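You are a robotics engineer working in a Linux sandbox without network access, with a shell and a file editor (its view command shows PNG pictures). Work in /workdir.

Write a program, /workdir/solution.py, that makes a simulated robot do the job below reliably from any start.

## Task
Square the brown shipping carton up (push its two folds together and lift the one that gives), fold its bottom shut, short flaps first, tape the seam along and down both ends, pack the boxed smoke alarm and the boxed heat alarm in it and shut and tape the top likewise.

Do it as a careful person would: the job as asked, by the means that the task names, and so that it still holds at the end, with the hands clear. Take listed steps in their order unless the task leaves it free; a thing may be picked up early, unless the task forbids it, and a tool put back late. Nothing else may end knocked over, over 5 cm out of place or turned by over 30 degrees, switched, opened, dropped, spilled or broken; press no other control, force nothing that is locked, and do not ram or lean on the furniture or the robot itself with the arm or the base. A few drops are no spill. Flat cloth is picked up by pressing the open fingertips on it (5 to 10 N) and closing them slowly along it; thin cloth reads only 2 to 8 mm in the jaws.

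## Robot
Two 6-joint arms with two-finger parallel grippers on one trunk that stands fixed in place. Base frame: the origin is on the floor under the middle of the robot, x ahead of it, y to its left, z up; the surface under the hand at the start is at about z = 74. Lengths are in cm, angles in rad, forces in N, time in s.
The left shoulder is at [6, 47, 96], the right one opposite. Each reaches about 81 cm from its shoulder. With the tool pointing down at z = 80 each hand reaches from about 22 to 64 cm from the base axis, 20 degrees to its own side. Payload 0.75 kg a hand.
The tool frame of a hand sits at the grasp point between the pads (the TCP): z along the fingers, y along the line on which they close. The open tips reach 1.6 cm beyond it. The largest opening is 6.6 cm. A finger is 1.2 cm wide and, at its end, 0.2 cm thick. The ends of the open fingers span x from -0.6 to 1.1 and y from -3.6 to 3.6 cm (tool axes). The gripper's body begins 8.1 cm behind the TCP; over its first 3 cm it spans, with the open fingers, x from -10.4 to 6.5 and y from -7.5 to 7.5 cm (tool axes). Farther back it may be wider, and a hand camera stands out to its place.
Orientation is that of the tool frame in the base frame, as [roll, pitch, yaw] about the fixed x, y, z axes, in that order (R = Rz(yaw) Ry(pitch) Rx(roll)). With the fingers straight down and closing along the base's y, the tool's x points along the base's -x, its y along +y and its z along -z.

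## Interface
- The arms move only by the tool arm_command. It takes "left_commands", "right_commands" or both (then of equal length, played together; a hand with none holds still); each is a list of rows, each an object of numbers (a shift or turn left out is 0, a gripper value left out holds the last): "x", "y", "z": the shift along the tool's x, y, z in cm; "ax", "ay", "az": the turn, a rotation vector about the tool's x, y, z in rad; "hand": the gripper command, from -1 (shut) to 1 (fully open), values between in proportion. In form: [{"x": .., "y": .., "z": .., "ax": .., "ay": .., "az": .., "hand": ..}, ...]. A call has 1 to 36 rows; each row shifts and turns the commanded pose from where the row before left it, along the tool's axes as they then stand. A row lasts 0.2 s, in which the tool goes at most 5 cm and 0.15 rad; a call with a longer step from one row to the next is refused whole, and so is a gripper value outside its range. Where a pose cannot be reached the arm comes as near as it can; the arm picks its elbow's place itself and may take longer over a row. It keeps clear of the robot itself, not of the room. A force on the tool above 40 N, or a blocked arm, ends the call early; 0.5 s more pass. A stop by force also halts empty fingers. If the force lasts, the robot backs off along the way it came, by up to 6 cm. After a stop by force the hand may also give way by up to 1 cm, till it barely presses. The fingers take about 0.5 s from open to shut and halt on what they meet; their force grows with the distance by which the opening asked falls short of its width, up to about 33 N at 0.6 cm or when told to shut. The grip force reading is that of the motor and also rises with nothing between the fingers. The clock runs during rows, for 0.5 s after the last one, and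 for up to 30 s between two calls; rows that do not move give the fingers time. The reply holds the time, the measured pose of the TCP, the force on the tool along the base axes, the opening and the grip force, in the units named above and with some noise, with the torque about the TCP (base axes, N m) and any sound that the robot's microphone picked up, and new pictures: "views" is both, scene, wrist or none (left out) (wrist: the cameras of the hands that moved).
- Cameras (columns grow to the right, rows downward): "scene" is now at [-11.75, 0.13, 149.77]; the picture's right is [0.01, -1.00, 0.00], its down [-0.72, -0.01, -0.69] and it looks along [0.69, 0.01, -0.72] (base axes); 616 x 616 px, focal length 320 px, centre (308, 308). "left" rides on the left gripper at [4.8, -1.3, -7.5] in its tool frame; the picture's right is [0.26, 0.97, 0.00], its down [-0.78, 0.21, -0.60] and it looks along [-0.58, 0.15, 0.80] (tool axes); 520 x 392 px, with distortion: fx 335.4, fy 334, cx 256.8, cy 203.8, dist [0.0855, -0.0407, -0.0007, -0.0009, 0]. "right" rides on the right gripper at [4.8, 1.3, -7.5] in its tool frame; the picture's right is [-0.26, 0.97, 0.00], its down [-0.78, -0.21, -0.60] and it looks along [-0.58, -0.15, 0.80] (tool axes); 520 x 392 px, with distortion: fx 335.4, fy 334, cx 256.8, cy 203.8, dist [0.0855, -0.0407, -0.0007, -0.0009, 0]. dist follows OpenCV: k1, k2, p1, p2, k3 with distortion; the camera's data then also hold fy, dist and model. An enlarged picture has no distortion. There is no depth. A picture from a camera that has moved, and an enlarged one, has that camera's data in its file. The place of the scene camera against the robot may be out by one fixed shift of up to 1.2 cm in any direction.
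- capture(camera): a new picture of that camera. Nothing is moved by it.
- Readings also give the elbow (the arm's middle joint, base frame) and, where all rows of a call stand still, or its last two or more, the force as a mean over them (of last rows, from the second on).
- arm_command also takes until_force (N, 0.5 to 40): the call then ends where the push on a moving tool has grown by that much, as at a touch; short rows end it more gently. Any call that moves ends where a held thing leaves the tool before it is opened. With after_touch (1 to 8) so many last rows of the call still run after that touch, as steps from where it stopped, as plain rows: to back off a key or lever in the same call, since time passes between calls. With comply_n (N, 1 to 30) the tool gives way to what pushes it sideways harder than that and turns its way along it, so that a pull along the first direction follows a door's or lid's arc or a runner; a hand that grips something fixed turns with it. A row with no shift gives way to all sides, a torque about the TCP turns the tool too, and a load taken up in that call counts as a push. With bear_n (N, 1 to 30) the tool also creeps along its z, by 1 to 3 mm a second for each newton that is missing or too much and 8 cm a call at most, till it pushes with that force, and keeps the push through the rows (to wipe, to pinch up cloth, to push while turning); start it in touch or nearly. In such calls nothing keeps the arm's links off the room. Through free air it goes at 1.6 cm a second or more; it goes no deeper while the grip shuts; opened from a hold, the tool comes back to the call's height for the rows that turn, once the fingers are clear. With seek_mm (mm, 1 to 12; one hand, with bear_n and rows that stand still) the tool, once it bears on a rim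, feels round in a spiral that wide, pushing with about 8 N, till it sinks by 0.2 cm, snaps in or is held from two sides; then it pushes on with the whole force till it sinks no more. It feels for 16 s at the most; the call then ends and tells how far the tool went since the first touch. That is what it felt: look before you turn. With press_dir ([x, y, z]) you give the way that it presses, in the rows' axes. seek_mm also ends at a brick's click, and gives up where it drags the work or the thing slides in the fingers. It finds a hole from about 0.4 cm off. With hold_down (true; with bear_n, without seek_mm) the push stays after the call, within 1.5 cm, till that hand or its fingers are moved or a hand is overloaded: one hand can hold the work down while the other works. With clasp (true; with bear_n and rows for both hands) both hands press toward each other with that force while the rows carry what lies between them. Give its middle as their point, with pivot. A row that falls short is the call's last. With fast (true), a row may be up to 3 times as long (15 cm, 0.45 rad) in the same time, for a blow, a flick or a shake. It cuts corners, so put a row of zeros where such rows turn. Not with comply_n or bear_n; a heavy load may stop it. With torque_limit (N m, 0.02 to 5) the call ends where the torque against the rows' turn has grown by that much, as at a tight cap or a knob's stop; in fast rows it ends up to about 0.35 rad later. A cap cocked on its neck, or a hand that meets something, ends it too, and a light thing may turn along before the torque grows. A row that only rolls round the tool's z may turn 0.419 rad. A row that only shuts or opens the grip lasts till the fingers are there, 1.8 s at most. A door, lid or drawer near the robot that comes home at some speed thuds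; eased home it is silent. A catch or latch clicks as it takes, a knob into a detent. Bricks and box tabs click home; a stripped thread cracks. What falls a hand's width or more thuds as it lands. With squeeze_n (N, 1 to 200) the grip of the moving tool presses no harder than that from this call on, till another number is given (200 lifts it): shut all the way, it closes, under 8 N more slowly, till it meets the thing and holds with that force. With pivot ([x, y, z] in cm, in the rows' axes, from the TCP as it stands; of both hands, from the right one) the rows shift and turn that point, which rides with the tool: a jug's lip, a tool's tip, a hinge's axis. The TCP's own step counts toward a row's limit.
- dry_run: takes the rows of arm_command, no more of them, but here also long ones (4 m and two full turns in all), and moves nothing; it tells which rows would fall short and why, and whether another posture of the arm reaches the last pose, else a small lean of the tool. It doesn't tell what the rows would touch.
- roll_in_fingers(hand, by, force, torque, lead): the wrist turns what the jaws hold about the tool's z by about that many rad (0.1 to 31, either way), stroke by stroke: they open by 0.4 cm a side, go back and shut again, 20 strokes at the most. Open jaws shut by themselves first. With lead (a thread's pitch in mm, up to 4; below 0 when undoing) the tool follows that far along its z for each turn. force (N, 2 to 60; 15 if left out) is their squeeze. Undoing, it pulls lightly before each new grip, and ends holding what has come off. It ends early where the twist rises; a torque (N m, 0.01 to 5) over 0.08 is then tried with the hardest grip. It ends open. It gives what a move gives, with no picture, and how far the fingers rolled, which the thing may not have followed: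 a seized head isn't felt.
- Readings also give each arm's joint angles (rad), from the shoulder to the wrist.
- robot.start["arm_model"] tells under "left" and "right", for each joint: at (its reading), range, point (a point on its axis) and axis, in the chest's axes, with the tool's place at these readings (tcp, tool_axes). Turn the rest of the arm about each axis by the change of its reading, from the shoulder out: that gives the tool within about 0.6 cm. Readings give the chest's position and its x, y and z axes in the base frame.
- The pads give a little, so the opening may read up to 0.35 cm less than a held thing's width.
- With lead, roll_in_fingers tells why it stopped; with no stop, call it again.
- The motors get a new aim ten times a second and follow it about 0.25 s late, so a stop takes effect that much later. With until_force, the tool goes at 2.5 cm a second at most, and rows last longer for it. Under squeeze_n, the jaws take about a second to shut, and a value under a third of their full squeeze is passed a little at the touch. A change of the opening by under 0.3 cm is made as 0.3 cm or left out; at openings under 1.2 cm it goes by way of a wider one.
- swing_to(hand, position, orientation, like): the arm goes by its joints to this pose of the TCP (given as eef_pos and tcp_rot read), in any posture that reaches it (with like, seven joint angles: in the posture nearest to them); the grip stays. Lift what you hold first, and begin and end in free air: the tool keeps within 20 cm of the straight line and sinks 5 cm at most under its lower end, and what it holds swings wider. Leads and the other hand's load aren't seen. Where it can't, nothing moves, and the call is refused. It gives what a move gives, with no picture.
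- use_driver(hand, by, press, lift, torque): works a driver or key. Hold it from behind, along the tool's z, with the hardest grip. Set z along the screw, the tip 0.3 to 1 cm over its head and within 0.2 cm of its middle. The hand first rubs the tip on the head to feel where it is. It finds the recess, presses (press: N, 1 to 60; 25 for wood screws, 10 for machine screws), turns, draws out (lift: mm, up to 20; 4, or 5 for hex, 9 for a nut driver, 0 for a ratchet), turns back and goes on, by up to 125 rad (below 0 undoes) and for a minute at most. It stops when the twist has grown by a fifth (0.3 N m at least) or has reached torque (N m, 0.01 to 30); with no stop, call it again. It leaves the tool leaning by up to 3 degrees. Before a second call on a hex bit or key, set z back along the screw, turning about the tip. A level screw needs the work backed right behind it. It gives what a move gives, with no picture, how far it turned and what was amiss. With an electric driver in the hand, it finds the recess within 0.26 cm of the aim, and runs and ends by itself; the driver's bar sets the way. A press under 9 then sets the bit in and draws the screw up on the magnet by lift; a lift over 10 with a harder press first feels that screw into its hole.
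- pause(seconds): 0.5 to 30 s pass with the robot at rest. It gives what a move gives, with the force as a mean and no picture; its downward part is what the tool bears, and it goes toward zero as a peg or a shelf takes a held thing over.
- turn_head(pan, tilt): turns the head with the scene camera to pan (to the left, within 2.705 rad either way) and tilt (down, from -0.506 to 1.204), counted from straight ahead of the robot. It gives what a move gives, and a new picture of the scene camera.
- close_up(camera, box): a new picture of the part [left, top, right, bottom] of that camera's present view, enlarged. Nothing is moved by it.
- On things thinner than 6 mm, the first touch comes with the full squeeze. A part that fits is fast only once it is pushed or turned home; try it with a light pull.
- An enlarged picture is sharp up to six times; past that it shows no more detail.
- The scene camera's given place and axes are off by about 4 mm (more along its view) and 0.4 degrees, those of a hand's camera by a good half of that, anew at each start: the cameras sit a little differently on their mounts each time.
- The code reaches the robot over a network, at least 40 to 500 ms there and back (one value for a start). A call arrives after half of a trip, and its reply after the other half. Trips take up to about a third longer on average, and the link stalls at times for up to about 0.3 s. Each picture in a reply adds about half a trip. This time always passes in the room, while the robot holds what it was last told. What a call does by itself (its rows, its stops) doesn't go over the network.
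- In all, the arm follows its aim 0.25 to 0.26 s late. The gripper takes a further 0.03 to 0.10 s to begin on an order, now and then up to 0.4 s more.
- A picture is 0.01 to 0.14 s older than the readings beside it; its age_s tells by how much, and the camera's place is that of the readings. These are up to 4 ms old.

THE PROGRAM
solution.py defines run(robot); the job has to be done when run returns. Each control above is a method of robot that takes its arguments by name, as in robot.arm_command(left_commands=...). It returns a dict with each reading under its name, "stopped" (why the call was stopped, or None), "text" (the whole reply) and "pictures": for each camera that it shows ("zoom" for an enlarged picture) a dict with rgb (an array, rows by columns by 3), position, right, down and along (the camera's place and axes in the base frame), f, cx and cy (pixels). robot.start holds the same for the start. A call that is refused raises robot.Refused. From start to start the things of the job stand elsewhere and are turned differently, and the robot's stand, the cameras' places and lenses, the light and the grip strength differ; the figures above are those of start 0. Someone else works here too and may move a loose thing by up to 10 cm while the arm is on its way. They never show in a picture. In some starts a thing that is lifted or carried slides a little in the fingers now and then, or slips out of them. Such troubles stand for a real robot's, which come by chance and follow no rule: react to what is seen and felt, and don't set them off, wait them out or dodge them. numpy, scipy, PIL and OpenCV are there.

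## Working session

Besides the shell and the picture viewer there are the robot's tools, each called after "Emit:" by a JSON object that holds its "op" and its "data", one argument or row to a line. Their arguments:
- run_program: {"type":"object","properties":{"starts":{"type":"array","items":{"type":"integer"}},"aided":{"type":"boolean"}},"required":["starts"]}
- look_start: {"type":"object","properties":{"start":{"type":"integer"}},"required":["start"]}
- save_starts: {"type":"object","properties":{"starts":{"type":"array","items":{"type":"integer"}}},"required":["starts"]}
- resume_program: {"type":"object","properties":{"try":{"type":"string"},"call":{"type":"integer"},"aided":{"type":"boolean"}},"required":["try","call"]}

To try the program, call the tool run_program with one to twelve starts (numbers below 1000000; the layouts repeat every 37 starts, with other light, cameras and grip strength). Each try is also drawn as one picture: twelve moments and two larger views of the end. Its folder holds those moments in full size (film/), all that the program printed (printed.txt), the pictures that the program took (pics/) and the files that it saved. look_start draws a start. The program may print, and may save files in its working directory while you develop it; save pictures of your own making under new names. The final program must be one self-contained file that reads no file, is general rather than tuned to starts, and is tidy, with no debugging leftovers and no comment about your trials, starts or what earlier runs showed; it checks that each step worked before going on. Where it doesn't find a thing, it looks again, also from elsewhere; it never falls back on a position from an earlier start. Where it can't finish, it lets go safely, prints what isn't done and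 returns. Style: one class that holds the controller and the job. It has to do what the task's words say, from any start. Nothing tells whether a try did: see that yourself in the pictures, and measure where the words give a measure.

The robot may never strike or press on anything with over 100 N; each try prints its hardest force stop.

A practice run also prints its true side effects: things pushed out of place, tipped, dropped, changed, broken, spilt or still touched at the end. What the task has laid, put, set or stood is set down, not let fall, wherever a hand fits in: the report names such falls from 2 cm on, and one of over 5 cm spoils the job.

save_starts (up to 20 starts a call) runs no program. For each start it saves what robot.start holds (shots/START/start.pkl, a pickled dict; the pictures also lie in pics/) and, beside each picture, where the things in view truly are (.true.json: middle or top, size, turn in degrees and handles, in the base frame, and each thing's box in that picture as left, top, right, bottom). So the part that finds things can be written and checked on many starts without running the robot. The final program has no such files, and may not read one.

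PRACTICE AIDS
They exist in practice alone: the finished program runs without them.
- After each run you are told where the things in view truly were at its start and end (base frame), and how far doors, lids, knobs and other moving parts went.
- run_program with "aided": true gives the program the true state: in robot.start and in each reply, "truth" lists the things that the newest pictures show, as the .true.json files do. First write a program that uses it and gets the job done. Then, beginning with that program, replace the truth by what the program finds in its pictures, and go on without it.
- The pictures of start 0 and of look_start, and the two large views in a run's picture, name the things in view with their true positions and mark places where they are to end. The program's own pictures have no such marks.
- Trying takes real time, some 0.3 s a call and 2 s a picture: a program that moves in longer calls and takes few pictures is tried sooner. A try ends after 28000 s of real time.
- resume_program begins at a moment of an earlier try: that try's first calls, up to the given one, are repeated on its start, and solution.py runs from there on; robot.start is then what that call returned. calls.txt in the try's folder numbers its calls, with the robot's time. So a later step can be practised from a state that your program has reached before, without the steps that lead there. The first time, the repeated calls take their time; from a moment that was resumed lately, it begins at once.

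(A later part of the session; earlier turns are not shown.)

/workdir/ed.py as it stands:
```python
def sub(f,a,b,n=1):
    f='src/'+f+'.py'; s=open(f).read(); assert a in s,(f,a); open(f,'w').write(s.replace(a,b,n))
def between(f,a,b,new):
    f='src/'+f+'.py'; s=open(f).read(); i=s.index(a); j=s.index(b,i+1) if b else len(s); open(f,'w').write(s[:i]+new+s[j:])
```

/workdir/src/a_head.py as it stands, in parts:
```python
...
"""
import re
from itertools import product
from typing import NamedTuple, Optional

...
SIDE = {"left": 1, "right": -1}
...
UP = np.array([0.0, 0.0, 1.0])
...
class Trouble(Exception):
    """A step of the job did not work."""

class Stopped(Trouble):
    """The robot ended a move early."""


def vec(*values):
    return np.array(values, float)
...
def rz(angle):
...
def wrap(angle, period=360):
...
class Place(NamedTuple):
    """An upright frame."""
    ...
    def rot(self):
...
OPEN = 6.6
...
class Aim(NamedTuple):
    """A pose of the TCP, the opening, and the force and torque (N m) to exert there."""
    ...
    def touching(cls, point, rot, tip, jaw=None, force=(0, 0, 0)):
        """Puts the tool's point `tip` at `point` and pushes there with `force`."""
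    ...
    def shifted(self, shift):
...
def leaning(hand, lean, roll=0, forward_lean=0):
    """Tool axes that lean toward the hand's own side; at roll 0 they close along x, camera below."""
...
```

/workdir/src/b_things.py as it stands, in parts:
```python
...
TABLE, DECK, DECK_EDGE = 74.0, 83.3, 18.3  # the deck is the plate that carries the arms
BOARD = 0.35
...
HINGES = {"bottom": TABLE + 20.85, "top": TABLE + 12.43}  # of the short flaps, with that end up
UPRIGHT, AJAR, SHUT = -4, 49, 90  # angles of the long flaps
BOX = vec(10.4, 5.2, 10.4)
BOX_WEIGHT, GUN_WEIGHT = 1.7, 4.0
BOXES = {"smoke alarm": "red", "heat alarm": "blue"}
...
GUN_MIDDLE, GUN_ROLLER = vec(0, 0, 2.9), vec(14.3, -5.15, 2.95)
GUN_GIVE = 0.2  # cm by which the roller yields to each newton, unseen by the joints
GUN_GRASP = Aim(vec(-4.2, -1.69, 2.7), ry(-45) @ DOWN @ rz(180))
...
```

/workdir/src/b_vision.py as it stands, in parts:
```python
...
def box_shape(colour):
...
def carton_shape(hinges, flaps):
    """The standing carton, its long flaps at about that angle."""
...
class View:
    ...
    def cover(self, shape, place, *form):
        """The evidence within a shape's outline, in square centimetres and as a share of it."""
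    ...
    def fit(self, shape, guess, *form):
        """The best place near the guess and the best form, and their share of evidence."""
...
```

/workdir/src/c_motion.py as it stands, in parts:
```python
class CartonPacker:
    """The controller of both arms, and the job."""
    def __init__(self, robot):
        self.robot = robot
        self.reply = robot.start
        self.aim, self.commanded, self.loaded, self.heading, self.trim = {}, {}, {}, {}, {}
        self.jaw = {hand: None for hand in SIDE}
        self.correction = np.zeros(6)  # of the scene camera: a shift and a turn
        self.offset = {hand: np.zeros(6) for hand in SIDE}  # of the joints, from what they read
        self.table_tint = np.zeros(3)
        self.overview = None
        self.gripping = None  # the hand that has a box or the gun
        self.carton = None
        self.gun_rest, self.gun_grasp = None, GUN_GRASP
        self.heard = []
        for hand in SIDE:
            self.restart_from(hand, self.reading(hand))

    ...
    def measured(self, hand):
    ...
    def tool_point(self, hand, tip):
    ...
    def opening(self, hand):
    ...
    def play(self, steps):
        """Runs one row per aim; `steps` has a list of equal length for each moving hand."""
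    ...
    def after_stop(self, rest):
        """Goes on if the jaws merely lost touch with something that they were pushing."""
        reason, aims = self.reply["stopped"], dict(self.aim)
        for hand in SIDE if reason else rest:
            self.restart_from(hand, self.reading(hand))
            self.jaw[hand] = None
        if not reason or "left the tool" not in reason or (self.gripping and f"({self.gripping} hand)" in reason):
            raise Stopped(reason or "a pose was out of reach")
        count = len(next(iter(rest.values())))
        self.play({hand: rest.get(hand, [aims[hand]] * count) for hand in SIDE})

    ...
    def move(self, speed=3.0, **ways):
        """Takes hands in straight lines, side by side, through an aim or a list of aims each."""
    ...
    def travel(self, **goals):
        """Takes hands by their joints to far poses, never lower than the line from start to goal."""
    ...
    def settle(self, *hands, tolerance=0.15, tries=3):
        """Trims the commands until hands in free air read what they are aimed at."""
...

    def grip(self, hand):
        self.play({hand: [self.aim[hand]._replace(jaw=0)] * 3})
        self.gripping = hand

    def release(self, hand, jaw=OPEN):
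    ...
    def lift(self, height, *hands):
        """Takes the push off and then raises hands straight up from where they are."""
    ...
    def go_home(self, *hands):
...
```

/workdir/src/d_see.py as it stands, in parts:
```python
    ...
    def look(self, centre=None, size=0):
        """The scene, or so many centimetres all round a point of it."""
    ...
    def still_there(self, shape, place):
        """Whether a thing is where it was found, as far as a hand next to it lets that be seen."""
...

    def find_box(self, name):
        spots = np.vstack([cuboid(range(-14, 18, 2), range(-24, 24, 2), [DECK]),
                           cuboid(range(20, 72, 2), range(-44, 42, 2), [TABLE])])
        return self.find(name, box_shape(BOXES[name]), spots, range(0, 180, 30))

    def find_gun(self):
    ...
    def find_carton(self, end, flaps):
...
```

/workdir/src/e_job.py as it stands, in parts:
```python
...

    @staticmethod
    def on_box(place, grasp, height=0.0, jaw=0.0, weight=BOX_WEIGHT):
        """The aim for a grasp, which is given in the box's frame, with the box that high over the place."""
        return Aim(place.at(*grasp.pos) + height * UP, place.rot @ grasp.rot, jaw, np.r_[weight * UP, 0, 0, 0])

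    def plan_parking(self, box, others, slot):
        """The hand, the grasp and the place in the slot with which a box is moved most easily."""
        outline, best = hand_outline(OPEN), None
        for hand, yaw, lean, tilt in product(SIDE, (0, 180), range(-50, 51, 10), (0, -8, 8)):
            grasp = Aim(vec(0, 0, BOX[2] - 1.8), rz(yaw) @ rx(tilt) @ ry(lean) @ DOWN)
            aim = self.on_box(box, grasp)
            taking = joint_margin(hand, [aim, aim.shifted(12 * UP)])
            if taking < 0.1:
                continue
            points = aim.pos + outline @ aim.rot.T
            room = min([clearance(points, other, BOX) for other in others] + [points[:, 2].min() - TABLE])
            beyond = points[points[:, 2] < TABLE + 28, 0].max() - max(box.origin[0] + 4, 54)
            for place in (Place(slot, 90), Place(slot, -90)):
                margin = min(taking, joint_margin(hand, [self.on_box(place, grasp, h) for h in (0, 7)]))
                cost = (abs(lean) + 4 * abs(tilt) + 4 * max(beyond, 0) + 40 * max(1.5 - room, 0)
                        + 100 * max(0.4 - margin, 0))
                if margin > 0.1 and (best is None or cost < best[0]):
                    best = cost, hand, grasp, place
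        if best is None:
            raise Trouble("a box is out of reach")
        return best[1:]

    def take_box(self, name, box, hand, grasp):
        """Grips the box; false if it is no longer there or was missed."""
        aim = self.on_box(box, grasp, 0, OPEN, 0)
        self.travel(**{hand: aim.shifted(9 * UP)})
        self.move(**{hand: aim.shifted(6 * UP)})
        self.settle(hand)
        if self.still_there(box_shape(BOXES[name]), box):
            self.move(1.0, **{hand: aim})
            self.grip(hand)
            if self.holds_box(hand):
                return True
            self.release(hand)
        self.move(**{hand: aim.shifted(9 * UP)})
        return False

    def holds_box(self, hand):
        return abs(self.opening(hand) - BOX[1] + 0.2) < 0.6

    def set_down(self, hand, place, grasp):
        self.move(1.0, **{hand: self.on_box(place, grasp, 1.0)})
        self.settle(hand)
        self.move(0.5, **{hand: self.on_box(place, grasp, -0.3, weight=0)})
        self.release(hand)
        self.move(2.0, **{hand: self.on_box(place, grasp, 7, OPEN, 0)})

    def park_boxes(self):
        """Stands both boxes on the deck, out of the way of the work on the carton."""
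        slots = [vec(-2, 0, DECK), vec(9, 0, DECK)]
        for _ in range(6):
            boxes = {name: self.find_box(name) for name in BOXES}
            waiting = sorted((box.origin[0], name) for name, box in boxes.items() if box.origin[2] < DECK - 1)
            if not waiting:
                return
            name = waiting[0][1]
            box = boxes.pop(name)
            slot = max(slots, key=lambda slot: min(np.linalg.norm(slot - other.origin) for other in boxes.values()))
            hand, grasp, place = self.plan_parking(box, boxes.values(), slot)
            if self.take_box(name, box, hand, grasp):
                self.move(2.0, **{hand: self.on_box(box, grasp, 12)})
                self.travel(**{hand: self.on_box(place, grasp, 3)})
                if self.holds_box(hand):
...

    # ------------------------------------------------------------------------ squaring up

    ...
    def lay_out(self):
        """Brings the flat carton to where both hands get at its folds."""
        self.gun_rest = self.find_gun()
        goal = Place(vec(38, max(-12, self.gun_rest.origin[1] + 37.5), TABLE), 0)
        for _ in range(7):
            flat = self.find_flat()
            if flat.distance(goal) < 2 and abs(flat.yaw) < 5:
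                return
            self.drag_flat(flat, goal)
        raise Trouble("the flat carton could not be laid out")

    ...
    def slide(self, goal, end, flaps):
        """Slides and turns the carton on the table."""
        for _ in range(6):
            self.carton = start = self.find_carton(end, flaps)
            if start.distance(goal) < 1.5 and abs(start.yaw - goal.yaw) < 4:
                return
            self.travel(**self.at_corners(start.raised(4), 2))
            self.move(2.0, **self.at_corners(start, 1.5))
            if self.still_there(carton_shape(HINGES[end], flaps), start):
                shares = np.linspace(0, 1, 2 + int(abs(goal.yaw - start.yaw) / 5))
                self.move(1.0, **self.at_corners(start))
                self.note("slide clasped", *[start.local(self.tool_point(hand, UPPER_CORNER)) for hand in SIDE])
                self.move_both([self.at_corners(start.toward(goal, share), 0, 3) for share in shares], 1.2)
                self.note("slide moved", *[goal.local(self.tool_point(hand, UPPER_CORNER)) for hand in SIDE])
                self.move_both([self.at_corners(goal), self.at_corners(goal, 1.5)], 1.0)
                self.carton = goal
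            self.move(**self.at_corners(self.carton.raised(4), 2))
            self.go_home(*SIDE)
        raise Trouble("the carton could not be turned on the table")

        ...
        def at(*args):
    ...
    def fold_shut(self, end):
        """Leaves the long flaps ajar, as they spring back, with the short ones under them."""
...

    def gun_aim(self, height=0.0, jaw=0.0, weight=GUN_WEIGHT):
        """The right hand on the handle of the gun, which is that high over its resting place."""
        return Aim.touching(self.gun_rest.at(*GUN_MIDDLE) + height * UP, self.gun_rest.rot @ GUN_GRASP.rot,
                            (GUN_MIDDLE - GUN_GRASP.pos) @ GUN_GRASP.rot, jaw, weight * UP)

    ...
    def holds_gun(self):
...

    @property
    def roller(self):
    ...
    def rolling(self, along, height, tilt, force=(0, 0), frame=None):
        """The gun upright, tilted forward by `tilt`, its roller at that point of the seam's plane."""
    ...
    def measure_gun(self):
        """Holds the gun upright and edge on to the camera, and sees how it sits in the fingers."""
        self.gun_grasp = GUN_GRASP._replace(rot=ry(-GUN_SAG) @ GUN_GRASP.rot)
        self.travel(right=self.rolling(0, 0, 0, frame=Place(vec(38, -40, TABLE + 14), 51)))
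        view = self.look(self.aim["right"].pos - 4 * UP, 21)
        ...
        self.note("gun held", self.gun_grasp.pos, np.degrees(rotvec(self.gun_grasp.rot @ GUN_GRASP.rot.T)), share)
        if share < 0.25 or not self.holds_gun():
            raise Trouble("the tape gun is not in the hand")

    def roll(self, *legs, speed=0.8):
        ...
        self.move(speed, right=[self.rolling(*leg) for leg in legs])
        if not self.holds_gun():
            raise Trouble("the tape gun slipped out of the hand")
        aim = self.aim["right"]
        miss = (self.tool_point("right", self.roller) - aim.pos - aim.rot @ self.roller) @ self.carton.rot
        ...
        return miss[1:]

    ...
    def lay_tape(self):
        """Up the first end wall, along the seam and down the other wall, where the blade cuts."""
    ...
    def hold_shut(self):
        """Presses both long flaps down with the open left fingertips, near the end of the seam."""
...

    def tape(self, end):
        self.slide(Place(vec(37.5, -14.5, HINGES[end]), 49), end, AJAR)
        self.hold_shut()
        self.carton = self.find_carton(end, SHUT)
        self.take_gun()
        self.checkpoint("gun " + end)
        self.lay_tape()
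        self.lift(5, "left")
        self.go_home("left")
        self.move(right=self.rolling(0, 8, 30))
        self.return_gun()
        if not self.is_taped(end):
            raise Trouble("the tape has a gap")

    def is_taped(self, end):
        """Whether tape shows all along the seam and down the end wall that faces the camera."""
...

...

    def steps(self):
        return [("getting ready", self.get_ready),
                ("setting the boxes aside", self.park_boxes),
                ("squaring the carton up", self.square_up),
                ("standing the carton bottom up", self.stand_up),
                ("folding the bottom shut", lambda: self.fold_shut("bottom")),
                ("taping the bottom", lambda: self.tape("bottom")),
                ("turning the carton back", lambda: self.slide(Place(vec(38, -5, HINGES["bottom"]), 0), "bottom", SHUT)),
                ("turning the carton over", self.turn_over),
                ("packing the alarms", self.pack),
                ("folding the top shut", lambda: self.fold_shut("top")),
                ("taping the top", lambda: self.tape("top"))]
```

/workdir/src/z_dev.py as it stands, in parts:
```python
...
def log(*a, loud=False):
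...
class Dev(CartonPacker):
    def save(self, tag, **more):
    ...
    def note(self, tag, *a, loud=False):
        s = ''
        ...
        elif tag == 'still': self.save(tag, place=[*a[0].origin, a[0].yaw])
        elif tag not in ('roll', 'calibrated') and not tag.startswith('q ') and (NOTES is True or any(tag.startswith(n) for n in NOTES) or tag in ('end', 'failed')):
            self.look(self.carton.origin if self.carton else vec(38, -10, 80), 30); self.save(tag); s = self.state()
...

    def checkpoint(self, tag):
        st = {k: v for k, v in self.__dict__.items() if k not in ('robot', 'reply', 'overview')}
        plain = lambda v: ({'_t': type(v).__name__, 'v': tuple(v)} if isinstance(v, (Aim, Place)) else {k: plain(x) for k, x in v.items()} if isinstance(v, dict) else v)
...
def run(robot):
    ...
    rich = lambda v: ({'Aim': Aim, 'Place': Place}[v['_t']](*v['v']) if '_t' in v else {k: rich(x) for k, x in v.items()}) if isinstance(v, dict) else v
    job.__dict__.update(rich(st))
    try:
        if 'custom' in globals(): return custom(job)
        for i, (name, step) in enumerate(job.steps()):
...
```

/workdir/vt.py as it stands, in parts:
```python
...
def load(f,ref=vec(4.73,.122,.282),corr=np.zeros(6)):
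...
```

Emit:
{"op": "resume_program", "data": {
  "try": "083_start5",
  "call": 194,
  "aided": true
}}

```text
start 5: the program ran to its end; ended at 451 s after 28 calls; force stops 0; side effects: shipper back bottom is still touched; shipper front bottom is still touched; sh smoke is still touched; sh heat is still touched; picture: runs/088_start5/film.png
truly, at the start (base frame, cm): brown shipping carton middle [34.3, -24.0, 74.2], turned -62.0 degrees; boxed smoke alarm middle [30.8, 4.6, 79.2], turned 70.0 degrees; brown shipping carton inside top [29.3, -26.7, 82.8], turned -62.0 degrees; boxed heat alarm middle [48.6, 4.4, 79.2], turned 162.0 degrees; brown shipping carton back wall middle [42.3, -39.0, 75.2], turned to 178.0 degrees (shut 90.0, open 0.0); brown shipping carton back bottom flap middle [32.9, -44.0, 75.2], turned to 0.0 degrees (shut 90.0, open 0.0); brown shipping carton back top flap middle [51.7, -34.1, 75.2], turned to -0.0 degrees (shut 90.0, open 0.0); brown shipping carton left top flap middle [41.7, -16.1, 74.9], turned to 0.0 degrees (shut 90.0, open 0.0); red tape gun middle [42.4, -63.8, 76.9], turned 5.0 degrees; brown shipping carton left wall middle [32.7, -20.9, 74.9], turned to 2.0 degrees (shut 90.0, open 0.0); brown shipping carton front bottom flap middle [24.9, -29.0, 74.2], turned to 0.0 degrees (shut 90.0, open 0.0); brown shipping carton front top flap middle [43.7, -19.0, 74.2], turned to 0.0 degrees (shut 90.0, open 0.0); brown shipping carton left bottom flap middle [23.6, -25.7, 74.9], turned to 0.0 degrees (shut 90.0, open 0.0); carton leaflet middle [72.3, -32.0, 87.3], turned -100.0 degrees
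truly, at the end (base frame, cm): brown shipping carton middle [31.5, -21.3, 88.9], turned -43.0 degrees; boxed smoke alarm middle [-2.1, 0.2, 88.5], turned -91.0 degrees; boxed heat alarm middle [9.0, -0.1, 88.5], turned -90.0 degrees; brown shipping carton left bottom flap middle [31.7, -9.8, 94.8], turned to 89.6 degrees (shut 90.0, open 0.0); brown shipping carton front bottom flap middle [34.4, -18.1, 95.5], turned to 86.8 degrees (shut 90.0, open 0.0); brown shipping carton back bottom flap middle [40.7, -12.0, 95.3], turned to 88.4 degrees (shut 90.0, open 0.0); brown shipping carton left wall middle [28.6, -6.8, 88.9], turned to 88.5 degrees (shut 90.0, open 0.0); brown shipping carton back wall middle [43.6, -8.8, 88.9], turned to 91.5 degrees (shut 90.0, open 0.0); brown shipping carton right bottom flap middle [43.4, -20.3, 94.8], turned to 89.7 degrees (shut 90.0, open 0.0); brown shipping carton left top flap middle [28.6, -6.8, 78.7], turned to 0.0 degrees (shut 90.0, open 0.0); brown shipping carton right wall middle [46.5, -23.3, 88.9], turned to 88.5 degrees (shut 90.0, open 0.0); red tape gun middle [36.9, -70.2, 76.9], turned 21.0 degrees; brown shipping carton front top flap middle [31.6, -21.2, 78.3], turned to 1.0 degrees (shut 90.0, open 0.0); brown shipping carton back top flap middle [43.6, -8.8, 78.3], turned to 0.4 degrees (shut 90.0, open 0.0); orange dust cap middle [38.5, -85.5, 75.0], turned -90.0 degrees; alarm cover middle [51.0, -85.5, 76.4], turned -65.0 degrees
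truly, parts that move: brown shipping carton back wall turns from 90 (shut) to 0 (open) degrees: 178 at the start, 91.3 to 178 on the way, 91.5 at the end; brown shipping carton back bottom flap turns from 90 (shut) to 0 (open) degrees: 0 at the start, 0 to 90.3 on the way, 88.4 at the end; brown shipping carton back top flap turns from 90 (shut) to 0 (open) degrees: -0 at the start, -0 to 0.8 on the way, 0.4 at the end; brown shipping carton left top flap turns from 90 (shut) to 0 (open) degrees: 0 at the start, 0 to 0 on the way, 0 at the end; brown shipping carton left wall turns from 90 (shut) to 0 (open) degrees: 2 at the start, 2 to 88.7 on the way, 88.5 at the end; brown shipping carton front bottom flap turns from 90 (shut) to 0 (open) degrees: 0 at the start, 0 to 89.3 on the way, 86.8 at the end; brown shipping carton front top flap turns from 90 (shut) to 0 (open) degrees: 0 at the start, 0 to 1 on the way, 1 at the end; brown shipping carton left bottom flap turns from 90 (shut) to 0 (open) degrees: 0 at the start, 0 to 90 on the way, 89.6 at the end
  TEXT 221 stopped in row 6 (right hand): the held thing left the tool; the commanded pose is now the measured one
FAILED Stopped('stopped in row 6 (right hand): the held thing left the tool; the commanded pose is now the measured one') ['<lambda>:1328', 'tape:1294', 'take_gun:1184', 'move:531', 'play:500', 'after_stop:511']
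222 failed  | (37.5 -15.1 88.9|47) wall 88 B 90 90 87 89 T 0 -0 1 0
```

```bash
cd /workdir && cat runs/088_start5/log.txt | cut -c1-190; sed -n 212,224p runs/088_start5/calls.txt; python3 grid.py 088 3 490 'g20[14]*slide*' 'g21*held*' 'g21*gun' 'g21*still' 'g222*' | tail -1
```

```text
== 194 t=395 5 taping the bottom
196 seen carton (38.1 -7.0 94.8|-2) 0.92  ERR 0.14 0.58 0.2 | (38.0 -7.5 88.9|-2) wall 89 B 88 88 52 47 T - -0 - -
199 still (38.1 -7.0 94.8|-2) (38.1 -7.0 94.8|-2) 564.58 565.10 0.92  
201 slide clasped [ 5.74 10.8  -2.35] [ -6.02 -11.19  -2.31]  | (38.0 -7.5 88.9|-2) wall 89 B 88 88 52 47 T 0 -0 0 1
203 slide moved [ 6.   10.68 -2.26] [ -5.93 -10.54  -2.38]  | (37.5 -14.9 88.9|47) wall 89 B 88 88 52 47 T 0 -0 0 1
207 seen carton (38.0 -14.8 94.8|49) 0.90  ERR 0.48 0.18 1.8 | (37.5 -14.9 88.9|47) wall 89 B 88 88 52 47 T - -0 1 -
210 held shut [-0.21  7.42  0.77]  | (37.5 -14.9 88.9|47) wall 89 B 90 90 89 90 T 0 -0 1 1
211 seen carton (37.6 -14.4 94.8|48) 0.70  ERR 0.10 0.52 0.2 | (37.5 -14.9 88.9|47) wall 89 B 90 90 89 90 T 0 -0 1 1
213 seen tape gun (42.7 -63.2 74.0|6) 0.93  ERR 0.25 0.65 1.0
217 still (42.7 -63.2 74.0|6) (42.6 -63.1 74.0|6) 170.00 170.06 0.93  
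  TEXT 221 stopped in row 6 (right hand): the held thing left the tool; the commanded pose is now the measured one
FAILED Stopped('stopped in row 6 (right hand): the held thing left the tool; the commanded pose is now the measured one') ['<lambda>:1328', 'tape:1294', 'take_gun:1184', 'move:531', 'play:50
222 failed  | (37.5 -15.1 88.9|47) wall 88 B 90 90 87 89 T 0 -0 1 0
212 428.8 s capture
213 430.3 s close_up
214 438.2 s arm_command
215 440.1 s arm_command
216 441.1 s arm_command
217 441.5 s close_up
218 444.1 s arm_command
219 445.8 s arm_command
220 447.9 s arm_command
221 450.3 s arm_command
222 450.6 s close_up
runs/088_start5 6
```

View /workdir/m.png

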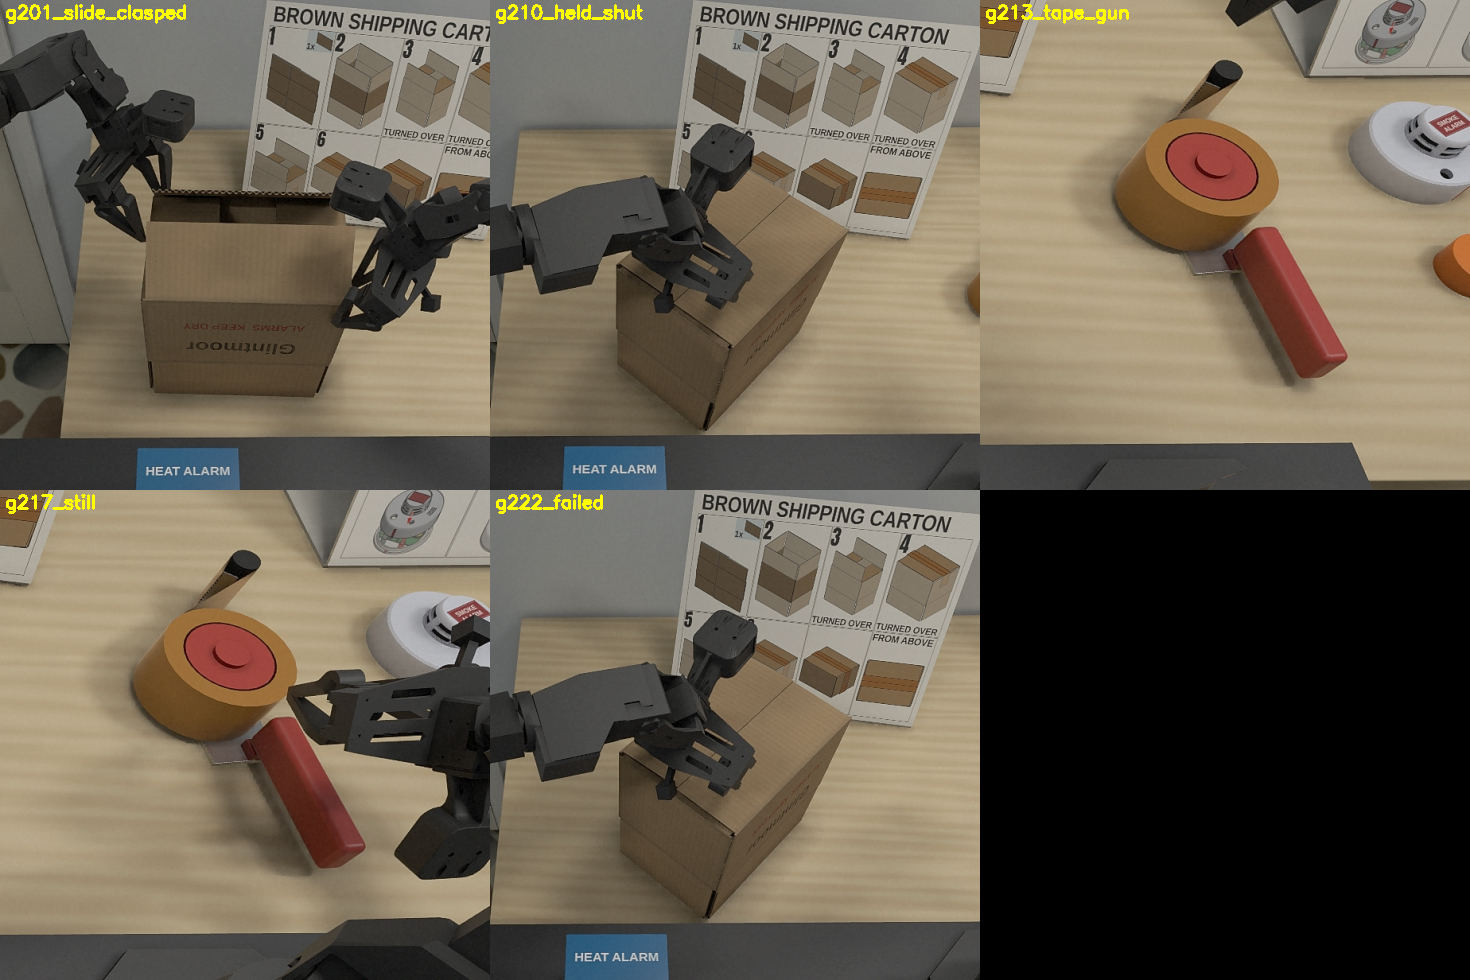

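```bash
cd /workdir && ls runs/088_start5/film runs/088_start5/pics | head -40; cat runs/088_start5/printed.txt | head -20
```

```text
runs/088_start5/film:
00_395s.png
01_395s.png
02_396s.png
03_396s.png
04_396s.png
05_418s.png
06_418s.png
07_429s.png
08_429s.png
09_429s.png
10_451s.png
11_451s.png

runs/088_start5/pics:
236_zoom.json
236_zoom.png
237_scene.json
237_scene.png
238_zoom.json
238_zoom.png
241_zoom.json
241_zoom.png
243_zoom.json
243_zoom.png
245_zoom.json
245_zoom.png
250_zoom.json
250_zoom.png
253_zoom.json
253_zoom.png
254_zoom.json
254_zoom.png
255_scene.json
255_scene.png
256_zoom.json
256_zoom.png
260_zoom.json
260_zoom.png
265_zoom.json
  TEXT 221 stopped in row 6 (right hand): the held thing left the tool; the commanded pose is now the measured one
FAILED Stopped('stopped in row 6 (right hand): the held thing left the tool; the commanded pose is now the measured one') ['<lambda>:1328', 'tape:1294', 'take_gun:1184', 'move:531', 'play:500', 'after_stop:511']
222 failed  | (37.5 -15.1 88.9|47) wall 88 B 90 90 87 89 T 0 -0 1 0
```

View /workdir/runs/088_start5/film.png

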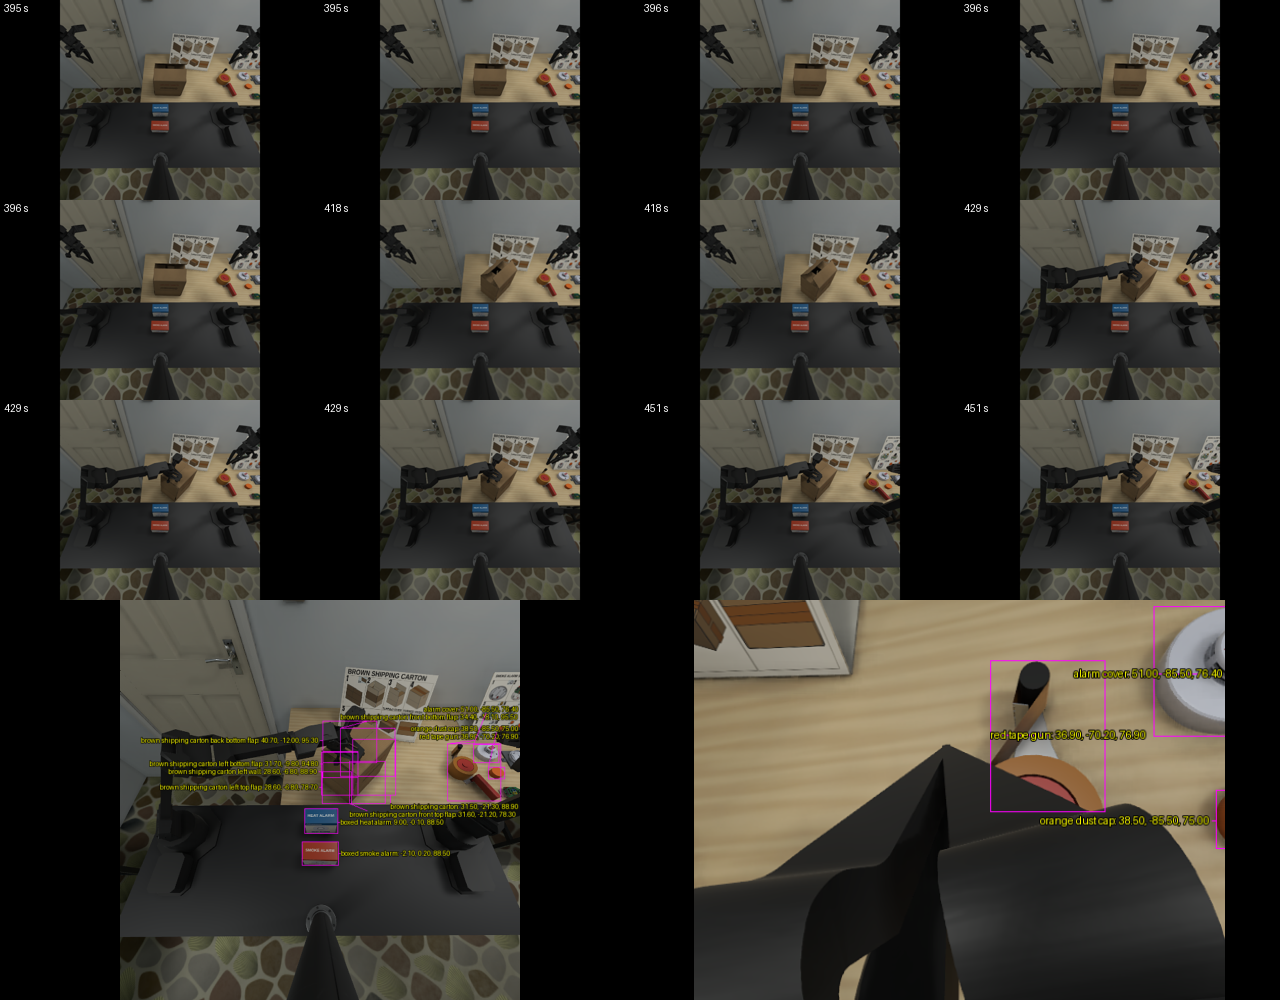

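```bash
cd /workdir && sed -n 1180,1186p solution.py; python3 - <<'E'
import json
j=json.load(open('/workdir/runs/088_start5/g222_failed.json')); print({k:v for k,v in j['read'].items() if k.startswith('right')})
j=json.load(open('/workdir/runs/088_start5/g217_still.json')); print({k:v for k,v in j['read'].items() if k.startswith('right')}); print([t for t in j['truth'] if 'gun' in t['name']])
E
```

```text
                self.settle("right")
                self.grip("right")
                if self.holds_gun():
                    self.move(1.0, right=self.gun_aim(6))
                    self.move(right=self.gun_aim(30))
                    return
                self.release("right", 5.5)
{'right_eef_pos': [38.62, -64.95, 98.07], 'right_tcp_rot': [-3.14, -0.789, 0.127], 'right_force': [-1.9, 1.0, -1.6], 'right_ft_torque': [-0.02, -0.06, -0.07], 'right_gripper_width': 0.0, 'right_grasp_force': 21.5, 'right_joint angles': [-0.817, -0.169, 0.0, 2.241, 0.944, 0.792, 1.599], 'right_elbow': [6.59, -47.6, 126.59], "right joints allow a turn about the tool's z of": [1.396, -4.538]}
{'right_eef_pos': [38.47, -64.76, 83.54], 'right_tcp_rot': [-3.14, -0.784, 0.133], 'right_force': [3.7, -7.0, -5.0], 'right_ft_torque': [0.11, -0.12, 0.17], 'right_gripper_width': 5.47, 'right_grasp_force': 0.1, 'right_joint angles': [-0.817, 0.223, 0.0, 2.412, 1.595, 0.614, 0.757], 'right_elbow': [14.48, -56.08, 123.9], "right joints allow a turn about the tool's z of": [2.269, -3.84]}
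[{'name': 'red tape gun', 'centre': [42.4, -63.8, 76.9], 'size': [30.7, 12.5, 5.8], 'yaw': 5.0, 'tilt': 0, 'foot_top_z': [74.0, 79.8], 'handles': [[33.2, -66.3, 76.9]]}]
```

```bash
cd /workdir && cat > x6.py <<'E'


def custom(job):
    job.slide(Place(vec(37.5, -14.5, HINGES['bottom']), 49), 'bottom', AJAR)
    job.hold_shut()
    job.checkpoint('pre gun')
    job.gun_rest = job.find_gun()
    hover, grasp = (job.gun_aim(h, 5.5, 0) for h in (7, 0))
    job.travel(right=hover.shifted(14 * UP)); job.move(right=hover); job.settle("right")
    job.move(1.0, right=grasp); job.settle("right"); job.grip("right")
    for h in (0, 3, 6, 10, 14, 18, 24, 30):
        try: job.move(1.0 if h < 7 else 3, right=job.gun_aim(h))
        except Stopped: pass
        job.look(vec(42, -60, 85), 25); job.save('lift%d' % h); t = job.robot.T['red tape gun']
        log(h, t['centre'], t['yaw'], t['tilt'], job.opening('right'), job.reply['right_grasp_force'], job.reply['right_eef_pos'], loud=True)
E
python3 build.py 5 10 cp=083_start5:194 notes=x x=x6.py
```

```text
runs/083_start5/cp_194_5_taping_the_bottom.b64
```

Emit:
{"op": "resume_program", "data": {
  "try": "083_start5",
  "call": 194,
  "aided": true
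}}

```text
start 5: the program ran to its end; ended at 458 s after 36 calls; force stops 0; side effects: shipper back bottom is still touched; shipper front bottom is still touched; sh gun is still touched; sh smoke is still touched; sh heat is still touched; picture: runs/089_start5/film.png
truly, at the start (base frame, cm): brown shipping carton middle [34.3, -24.0, 74.2], turned -62.0 degrees; boxed smoke alarm middle [30.8, 4.6, 79.2], turned 70.0 degrees; brown shipping carton inside top [29.3, -26.7, 82.8], turned -62.0 degrees; boxed heat alarm middle [48.6, 4.4, 79.2], turned 162.0 degrees; brown shipping carton back wall middle [42.3, -39.0, 75.2], turned to 178.0 degrees (shut 90.0, open 0.0); brown shipping carton back bottom flap middle [32.9, -44.0, 75.2], turned to 0.0 degrees (shut 90.0, open 0.0); brown shipping carton back top flap middle [51.7, -34.1, 75.2], turned to -0.0 degrees (shut 90.0, open 0.0); brown shipping carton left top flap middle [41.7, -16.1, 74.9], turned to 0.0 degrees (shut 90.0, open 0.0); red tape gun middle [42.4, -63.8, 76.9], turned 5.0 degrees; brown shipping carton left wall middle [32.7, -20.9, 74.9], turned to 2.0 degrees (shut 90.0, open 0.0); brown shipping carton front bottom flap middle [24.9, -29.0, 74.2], turned to 0.0 degrees (shut 90.0, open 0.0); brown shipping carton front top flap middle [43.7, -19.0, 74.2], turned to 0.0 degrees (shut 90.0, open 0.0); brown shipping carton left bottom flap middle [23.6, -25.7, 74.9], turned to 0.0 degrees (shut 90.0, open 0.0); carton leaflet middle [72.3, -32.0, 87.3], turned -100.0 degrees
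truly, at the end (base frame, cm): brown shipping carton middle [31.4, -21.2, 88.9], turned -43.0 degrees; boxed smoke alarm middle [-2.1, 0.2, 88.5], turned -91.0 degrees; boxed heat alarm middle [9.0, -0.1, 88.5], turned -90.0 degrees; brown shipping carton left bottom flap middle [31.6, -9.7, 94.8], turned to 90.0 degrees (shut 90.0, open 0.0); red tape gun middle [42.9, -63.4, 106.9], turned 6.0 degrees; brown shipping carton front bottom flap middle [34.4, -18.0, 95.3], turned to 89.3 degrees (shut 90.0, open 0.0); brown shipping carton back bottom flap middle [40.6, -11.9, 95.2], turned to 90.3 degrees (shut 90.0, open 0.0); brown shipping carton left wall middle [28.5, -6.7, 88.9], turned to 88.6 degrees (shut 90.0, open 0.0); brown shipping carton back wall middle [43.5, -8.7, 88.9], turned to 91.4 degrees (shut 90.0, open 0.0); brown shipping carton right bottom flap middle [43.3, -20.2, 94.8], turned to 90.0 degrees (shut 90.0, open 0.0); brown shipping carton left top flap middle [28.5, -6.7, 78.6], turned to 0.0 degrees (shut 90.0, open 0.0); brown shipping carton right wall middle [46.4, -23.2, 88.9], turned to 88.6 degrees (shut 90.0, open 0.0); brown shipping carton front top flap middle [31.5, -21.1, 78.3], turned to 0.8 degrees (shut 90.0, open 0.0); brown shipping carton back top flap middle [43.5, -8.7, 78.3], turned to 0.7 degrees (shut 90.0, open 0.0); brown shipping carton right top flap middle [46.4, -23.2, 78.7], turned to -0.0 degrees (shut 90.0, open 0.0); orange dust cap middle [38.5, -85.5, 75.0], turned -90.0 degrees
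truly, parts that move: brown shipping carton back wall turns from 90 (shut) to 0 (open) degrees: 178 at the start, 91.3 to 178 on the way, 91.4 at the end; brown shipping carton back bottom flap turns from 90 (shut) to 0 (open) degrees: 0 at the start, 0 to 90.3 on the way, 90.3 at the end; brown shipping carton back top flap turns from 90 (shut) to 0 (open) degrees: -0 at the start, -0 to 0.8 on the way, 0.7 at the end; brown shipping carton left top flap turns from 90 (shut) to 0 (open) degrees: 0 at the start, 0 to 0 on the way, 0 at the end; brown shipping carton left wall turns from 90 (shut) to 0 (open) degrees: 2 at the start, 2 to 88.7 on the way, 88.6 at the end; brown shipping carton front bottom flap turns from 90 (shut) to 0 (open) degrees: 0 at the start, 0 to 89.3 on the way, 89.3 at the end; brown shipping carton front top flap turns from 90 (shut) to 0 (open) degrees: 0 at the start, 0 to 0.8 on the way, 0.8 at the end; brown shipping carton left bottom flap turns from 90 (shut) to 0 (open) degrees: 0 at the start, 0 to 90 on the way, 90 at the end
0 [42.5, -63.7, 77.0] 5.00 1 2.18 29.30 [38.66, -64.81, 76.61]
3 [42.4, -63.5, 79.1] 5.00 8 2.18 29.40 [38.46, -64.68, 79.25]
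6 [42.5, -63.6, 82.2] 4.00 8 2.18 28.90 [38.43, -64.68, 82.15]
10 [42.7, -63.4, 86.4] 5.00 7 2.18 28.90 [38.63, -64.61, 86.21]
14 [42.8, -63.5, 90.5] 5.00 7 2.18 28.20 [38.6, -64.72, 90.27]
18 [42.9, -63.6, 94.6] 5.00 7 2.18 28.90 [38.63, -64.87, 94.31]
24 [42.9, -63.4, 100.7] 5.00 6 2.18 29.00 [38.58, -64.87, 100.26]
30 [42.9, -63.4, 106.9] 6.00 6 2.18 29.40 [38.57, -65.03, 106.27]
```

```bash
cd /workdir
cat > /tmp/p.py <<'E'
import sys; sys.path.insert(0,'/workdir')
from ed import *
# ---- motion: put_back + recovery
sub('c_motion','''        self.gripping = None  # the hand that has a box or the gun
''','''        self.gripping, self.put_back = None, None  # the hand that has a box or the gun, and how to be rid of it
''')
sub('c_motion','''        self.gun_rest, self.gun_grasp = None, GUN_GRASP
''','''        self.gun_home, self.gun_grasp = None, GUN_GRASP
''')
sub('c_motion','''    def grip(self, hand):
        self.play({hand: [self.aim[hand]._replace(jaw=0)] * 3})
        self.gripping = hand
''','''    def grip(self, hand, width, put_back):
        self.play({hand: [self.aim[hand]._replace(jaw=0)] * 3})
        if abs(self.opening(hand) - width) > 0.6:
            raise Trouble(f"the {hand} hand missed what it was to take")
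        self.gripping, self.put_back = hand, put_back
''')
sub('c_motion','''        if not reason or "left the tool" not in reason or (self.gripping and f"({self.gripping} hand)" in reason):
            raise Stopped(reason or "a pose was out of reach")
''','''        if not reason or "left the tool" not in reason:
            raise Trouble(reason or "a pose was out of reach")
        if self.gripping and f"({self.gripping} hand)" in reason:
            self.gripping = None
            raise Trouble("a thing slipped out of the fingers")
''')
sub('a_head','''class Stopped(Trouble):
    """The robot ended a move early."""


''','')
sub('a_head','import re\n','import re\nfrom contextlib import suppress\n')
s=open('src/c_motion.py').read()
s+='''
    def clear_hands(self):
        """Puts back what is held, lets go of all else and takes both hands out of the way."""
        if self.gripping and self.opening(self.gripping) > 1:
            with suppress(Trouble):
                self.lift(3, self.gripping)
                self.put_back()
        for hand in SIDE:
            self.release(hand, min(self.opening(hand) + 2.5, OPEN))
            pose = self.measured(hand)
            for shift in (0, -3 * pose.rot[:, 2], -3 * pose.rot[:, 2] + max(106 - pose.pos[2], 0) * UP):
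                with suppress(Trouble):
                    self.move(2.0, **{hand: pose.shifted(shift)})
            self.go_home(hand)

    def persist(self, action, *args, tries=4):
        """Does something that begins by looking, and begins it again if it goes wrong."""
        for _ in range(tries - 1):
            try:
                return action(*args)
            except Trouble as trouble:
                self.note("retry", action.__name__, trouble, loud=True)
                self.clear_hands()
        return action(*args)
'''
open('src/c_motion.py','w').write(s)

between('e_job','    def take_box','    # ------------------------------------------------------------------------ squaring up','''    def take_box(self, name, box, hand, grasp):
        aim = self.on_box(box, grasp, 0, OPEN, 0)
        self.travel(**{hand: aim.shifted(9 * UP)})
        self.move(**{hand: aim.shifted(6 * UP)})
        self.settle(hand)
        self.confirm(name, box_shape(BOXES[name]), box)
        self.move(1.0, **{hand: aim})
        self.grip(hand, BOX[1] - 0.2, lambda: self.carry_box(hand, grasp, box, 14))

    def carry_box(self, hand, grasp, place, height):
        self.travel(**{hand: self.on_box(place, grasp, height)})
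        self.set_down(hand, grasp, place)

    def set_down(self, hand, grasp, place):
        self.move(1.0, **{hand: self.on_box(place, grasp, 1.0)})
        self.settle(hand)
        self.move(0.5, **{hand: self.on_box(place, grasp, -0.3, weight=0)})
        self.release(hand)
        self.move(2.0, **{hand: self.on_box(place, grasp, 7, OPEN, 0)})

    def park_boxes(self):
        """Stands both boxes on the deck, out of the way of the work on the carton."""
        slots = [vec(-2, 0, DECK), vec(9, 0, DECK)]
        for _ in range(4):
            boxes = {name: self.find_box(name) for name in BOXES}
            waiting = sorted((box.origin[0], name) for name, box in boxes.items() if box.origin[2] < DECK - 1)
            if not waiting:
                return
            name = waiting[0][1]
            box = boxes.pop(name)
            slot = max(slots, key=lambda slot: min(np.linalg.norm(slot - other.origin) for other in boxes.values()))
            hand, grasp, place = self.plan_parking(box, boxes.values(), slot)
            self.take_box(name, box, hand, grasp)
            self.move(2.0, **{hand: self.on_box(box, grasp, 12)})
            self.carry_box(hand, grasp, place, 3)
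            self.go_home(hand)
        raise Trouble("the boxes could not be set aside")

    def pack_box(self, name, along, grasp):
        """Stands a box in the carton, that far along the seam from its middle."""
        self.carton = self.find_carton("top", UPRIGHT)
        box = self.find_box(name)
        box = Place(box.origin, wrap(box.yaw - 90, 180) + 90)
        entry, place = (Place(np.r_[self.carton.at(0, y, 0)[:2], TABLE + 2 * BOARD], self.carton.yaw + 90)
                        for y in (min(0.7 * along, 0), along))
        self.take_box(name, box, "right", grasp)
        self.move(2.0, right=self.on_box(box, grasp, 14))
        self.travel(right=self.on_box(entry, grasp, 22.7))
        self.move(1.5, right=[self.on_box(entry, grasp, 14), self.on_box(place, grasp, 12)])
        self.settle("right")
        self.note("over", self.tool_point("right", np.zeros(3)))
        self.set_down("right", grasp, place)
        self.move(right=self.on_box(entry, grasp, 18, OPEN, 0))
        self.go_home("right")

    def pack(self):
        self.persist(self.spread_long_flaps, "top")
        first, second = sorted(BOXES, key=lambda name: -self.find_box(name).origin[0])
        self.persist(self.pack_box, first, 5.7, Aim(vec(0, 0, BOX[2] - 1.5), rz(-90) @ leaning("right", 20)))
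        self.persist(self.pack_box, second, -5.7, Aim(vec(1.7, 0, BOX[2] - 1.5), rz(-90) @ leaning("right", 0)))

''')
sub('d_see','''    def find_box(self''','''    def confirm(self, name, shape, place):
        if not self.still_there(shape, place):
            raise Trouble(f"the {name} has been moved")

    def find_box(self''')
sub('e_job','''        self.gun_rest = self.find_gun()
        goal = Place(vec(38, max(-12, self.gun_rest.origin[1] + 37.5), TABLE), 0)''','''        self.gun_home = self.find_gun()
        goal = Place(vec(38, max(-12, self.gun_home.origin[1] + 37.5), TABLE), 0)''')
between('e_job','    def gun_aim','    @property','''    @staticmethod
    def gun_aim(place, height=0.0, jaw=0.0, weight=GUN_WEIGHT):
        """The right hand on the handle of the gun, which is that high over the place."""
        return Aim.touching(place.at(*GUN_MIDDLE) + height * UP, place.rot @ GUN_GRASP.rot,
                            (GUN_MIDDLE - GUN_GRASP.pos) @ GUN_GRASP.rot, jaw, weight * UP)

    def take_gun(self):
        gun = self.find_gun()
        hover, grasp = (self.gun_aim(gun, h, 5.5, 0) for h in (7, 0))
        self.travel(right=hover.shifted(14 * UP))
        self.move(right=hover)
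        self.settle("right")
        self.confirm("tape gun", gun_shape, gun)
        self.move(1.0, right=grasp)
        self.settle("right")
        self.grip("right", HANDLE, self.return_gun)
        self.move(1.0, right=self.gun_aim(gun, 6))
        self.move(right=self.gun_aim(gun, 30))

    def return_gun(self):
        self.travel(right=self.gun_aim(self.gun_home, 30))
        self.move(right=self.gun_aim(self.gun_home, 3))
        self.settle("right")
        self.move(0.5, right=self.gun_aim(self.gun_home, -0.2, weight=0))
        self.release("right", 5.5)
        self.move(2.0, right=self.aim["right"].shifted(20 * UP))
        self.go_home("right")

''')
sub('e_job','if share < 0.25 or not self.holds_gun():','if share < 0.25:')
sub('e_job','''        if not self.holds_gun():
            raise Trouble("the tape gun slipped out of the hand")
''','')
sub('b_things','GUN_GIVE = 0.2','HANDLE = 2.2  # as the jaws read it\nGUN_GIVE = 0.2')
sub('e_job','''            if self.still_there(carton_shape(HINGES[end], flaps), start):
                shares''','''            if self.still_there(carton_shape(HINGES[end], flaps), start):
                shares''')
between('e_job','    def tape(self','    def is_taped','''    def tape(self, end):
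        flaps = self.flaps_of(end)
        self.slide(Place(vec(37.5, -14.5, HINGES[end]), 49), end, flaps)
        self.hold_shut()
        self.carton = self.find_carton(end, SHUT)
        self.take_gun()
        self.lay_tape()
        self.lift(5, "left")
        self.go_home("left")
        self.move(right=self.rolling(0, 8, 30))
        self.return_gun()
        if not self.is_taped(end):
            raise Trouble("the tape has a gap")

''')
s=open('src/d_see.py').read()
s+='''
    def flaps_of(self, end):
        """How the long flaps stand: upright, ajar or shut."""
        view = self.look(self.carton.origin, 25)

        def evidence(flaps):
            shape = carton_shape(HINGES[end], flaps)
            return view.cover(shape, view.fit(shape, self.carton)[0])[0]

        self.note("q flaps", [round(evidence(flaps)) for flaps in (UPRIGHT, AJAR, SHUT)])
        return max((UPRIGHT, AJAR, SHUT), key=evidence)
'''
open('src/d_see.py','w').write(s)
between('e_job','    def steps(self)',None,'''    def steps(self):
        return [("getting ready", self.get_ready),
                ("setting the boxes aside", lambda: self.persist(self.park_boxes, tries=6)),
                ("squaring the carton up", self.square_up),
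                ("standing the carton bottom up", self.stand_up),
                ("folding the bottom shut", lambda: self.fold_shut("bottom")),
                ("taping the bottom", lambda: self.persist(self.tape, "bottom")),
                ("turning the carton back", lambda: self.slide(Place(vec(38, -5, HINGES["bottom"]), 0), "bottom", SHUT)),
                ("turning the carton over", self.turn_over),
                ("packing the alarms", self.pack),
                ("folding the top shut", lambda: self.fold_shut("top")),
                ("taping the top", lambda: self.persist(self.tape, "top"))]

    def run(self):
        steps = self.steps()
        for index, (_, step) in enumerate(steps):
            try:
                step()
            except (Trouble, self.robot.Refused) as trouble:
                print(f"Not done, because {trouble}: " + ", ".join(name for name, _ in steps[index:]) + ".")
                with suppress(Trouble, self.robot.Refused):
                    self.clear_hands()
                return


def run(robot):
    CartonPacker(robot).run()
''')
sub('z_dev',"    job.__dict__.update(rich(st))\n","    job.__dict__.update(rich(st))\n    if 'gun_rest' in st: job.gun_home = job.gun_rest\n")
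sub('z_dev',"('robot', 'reply', 'overview')","('robot', 'reply', 'overview', 'put_back', 'gun_rest')")
sub('z_dev',"tag in ('end', 'failed')","tag in ('end', 'failed', 'retry')")
E
python3 /tmp/p.py;  python3 build.py 5 10 cp=083_start5:194 notes=aloft,over,on,far,spread,wedge,long,held,folded
```

```text
runs/083_start5/cp_194_5_taping_the_bottom.b64
```

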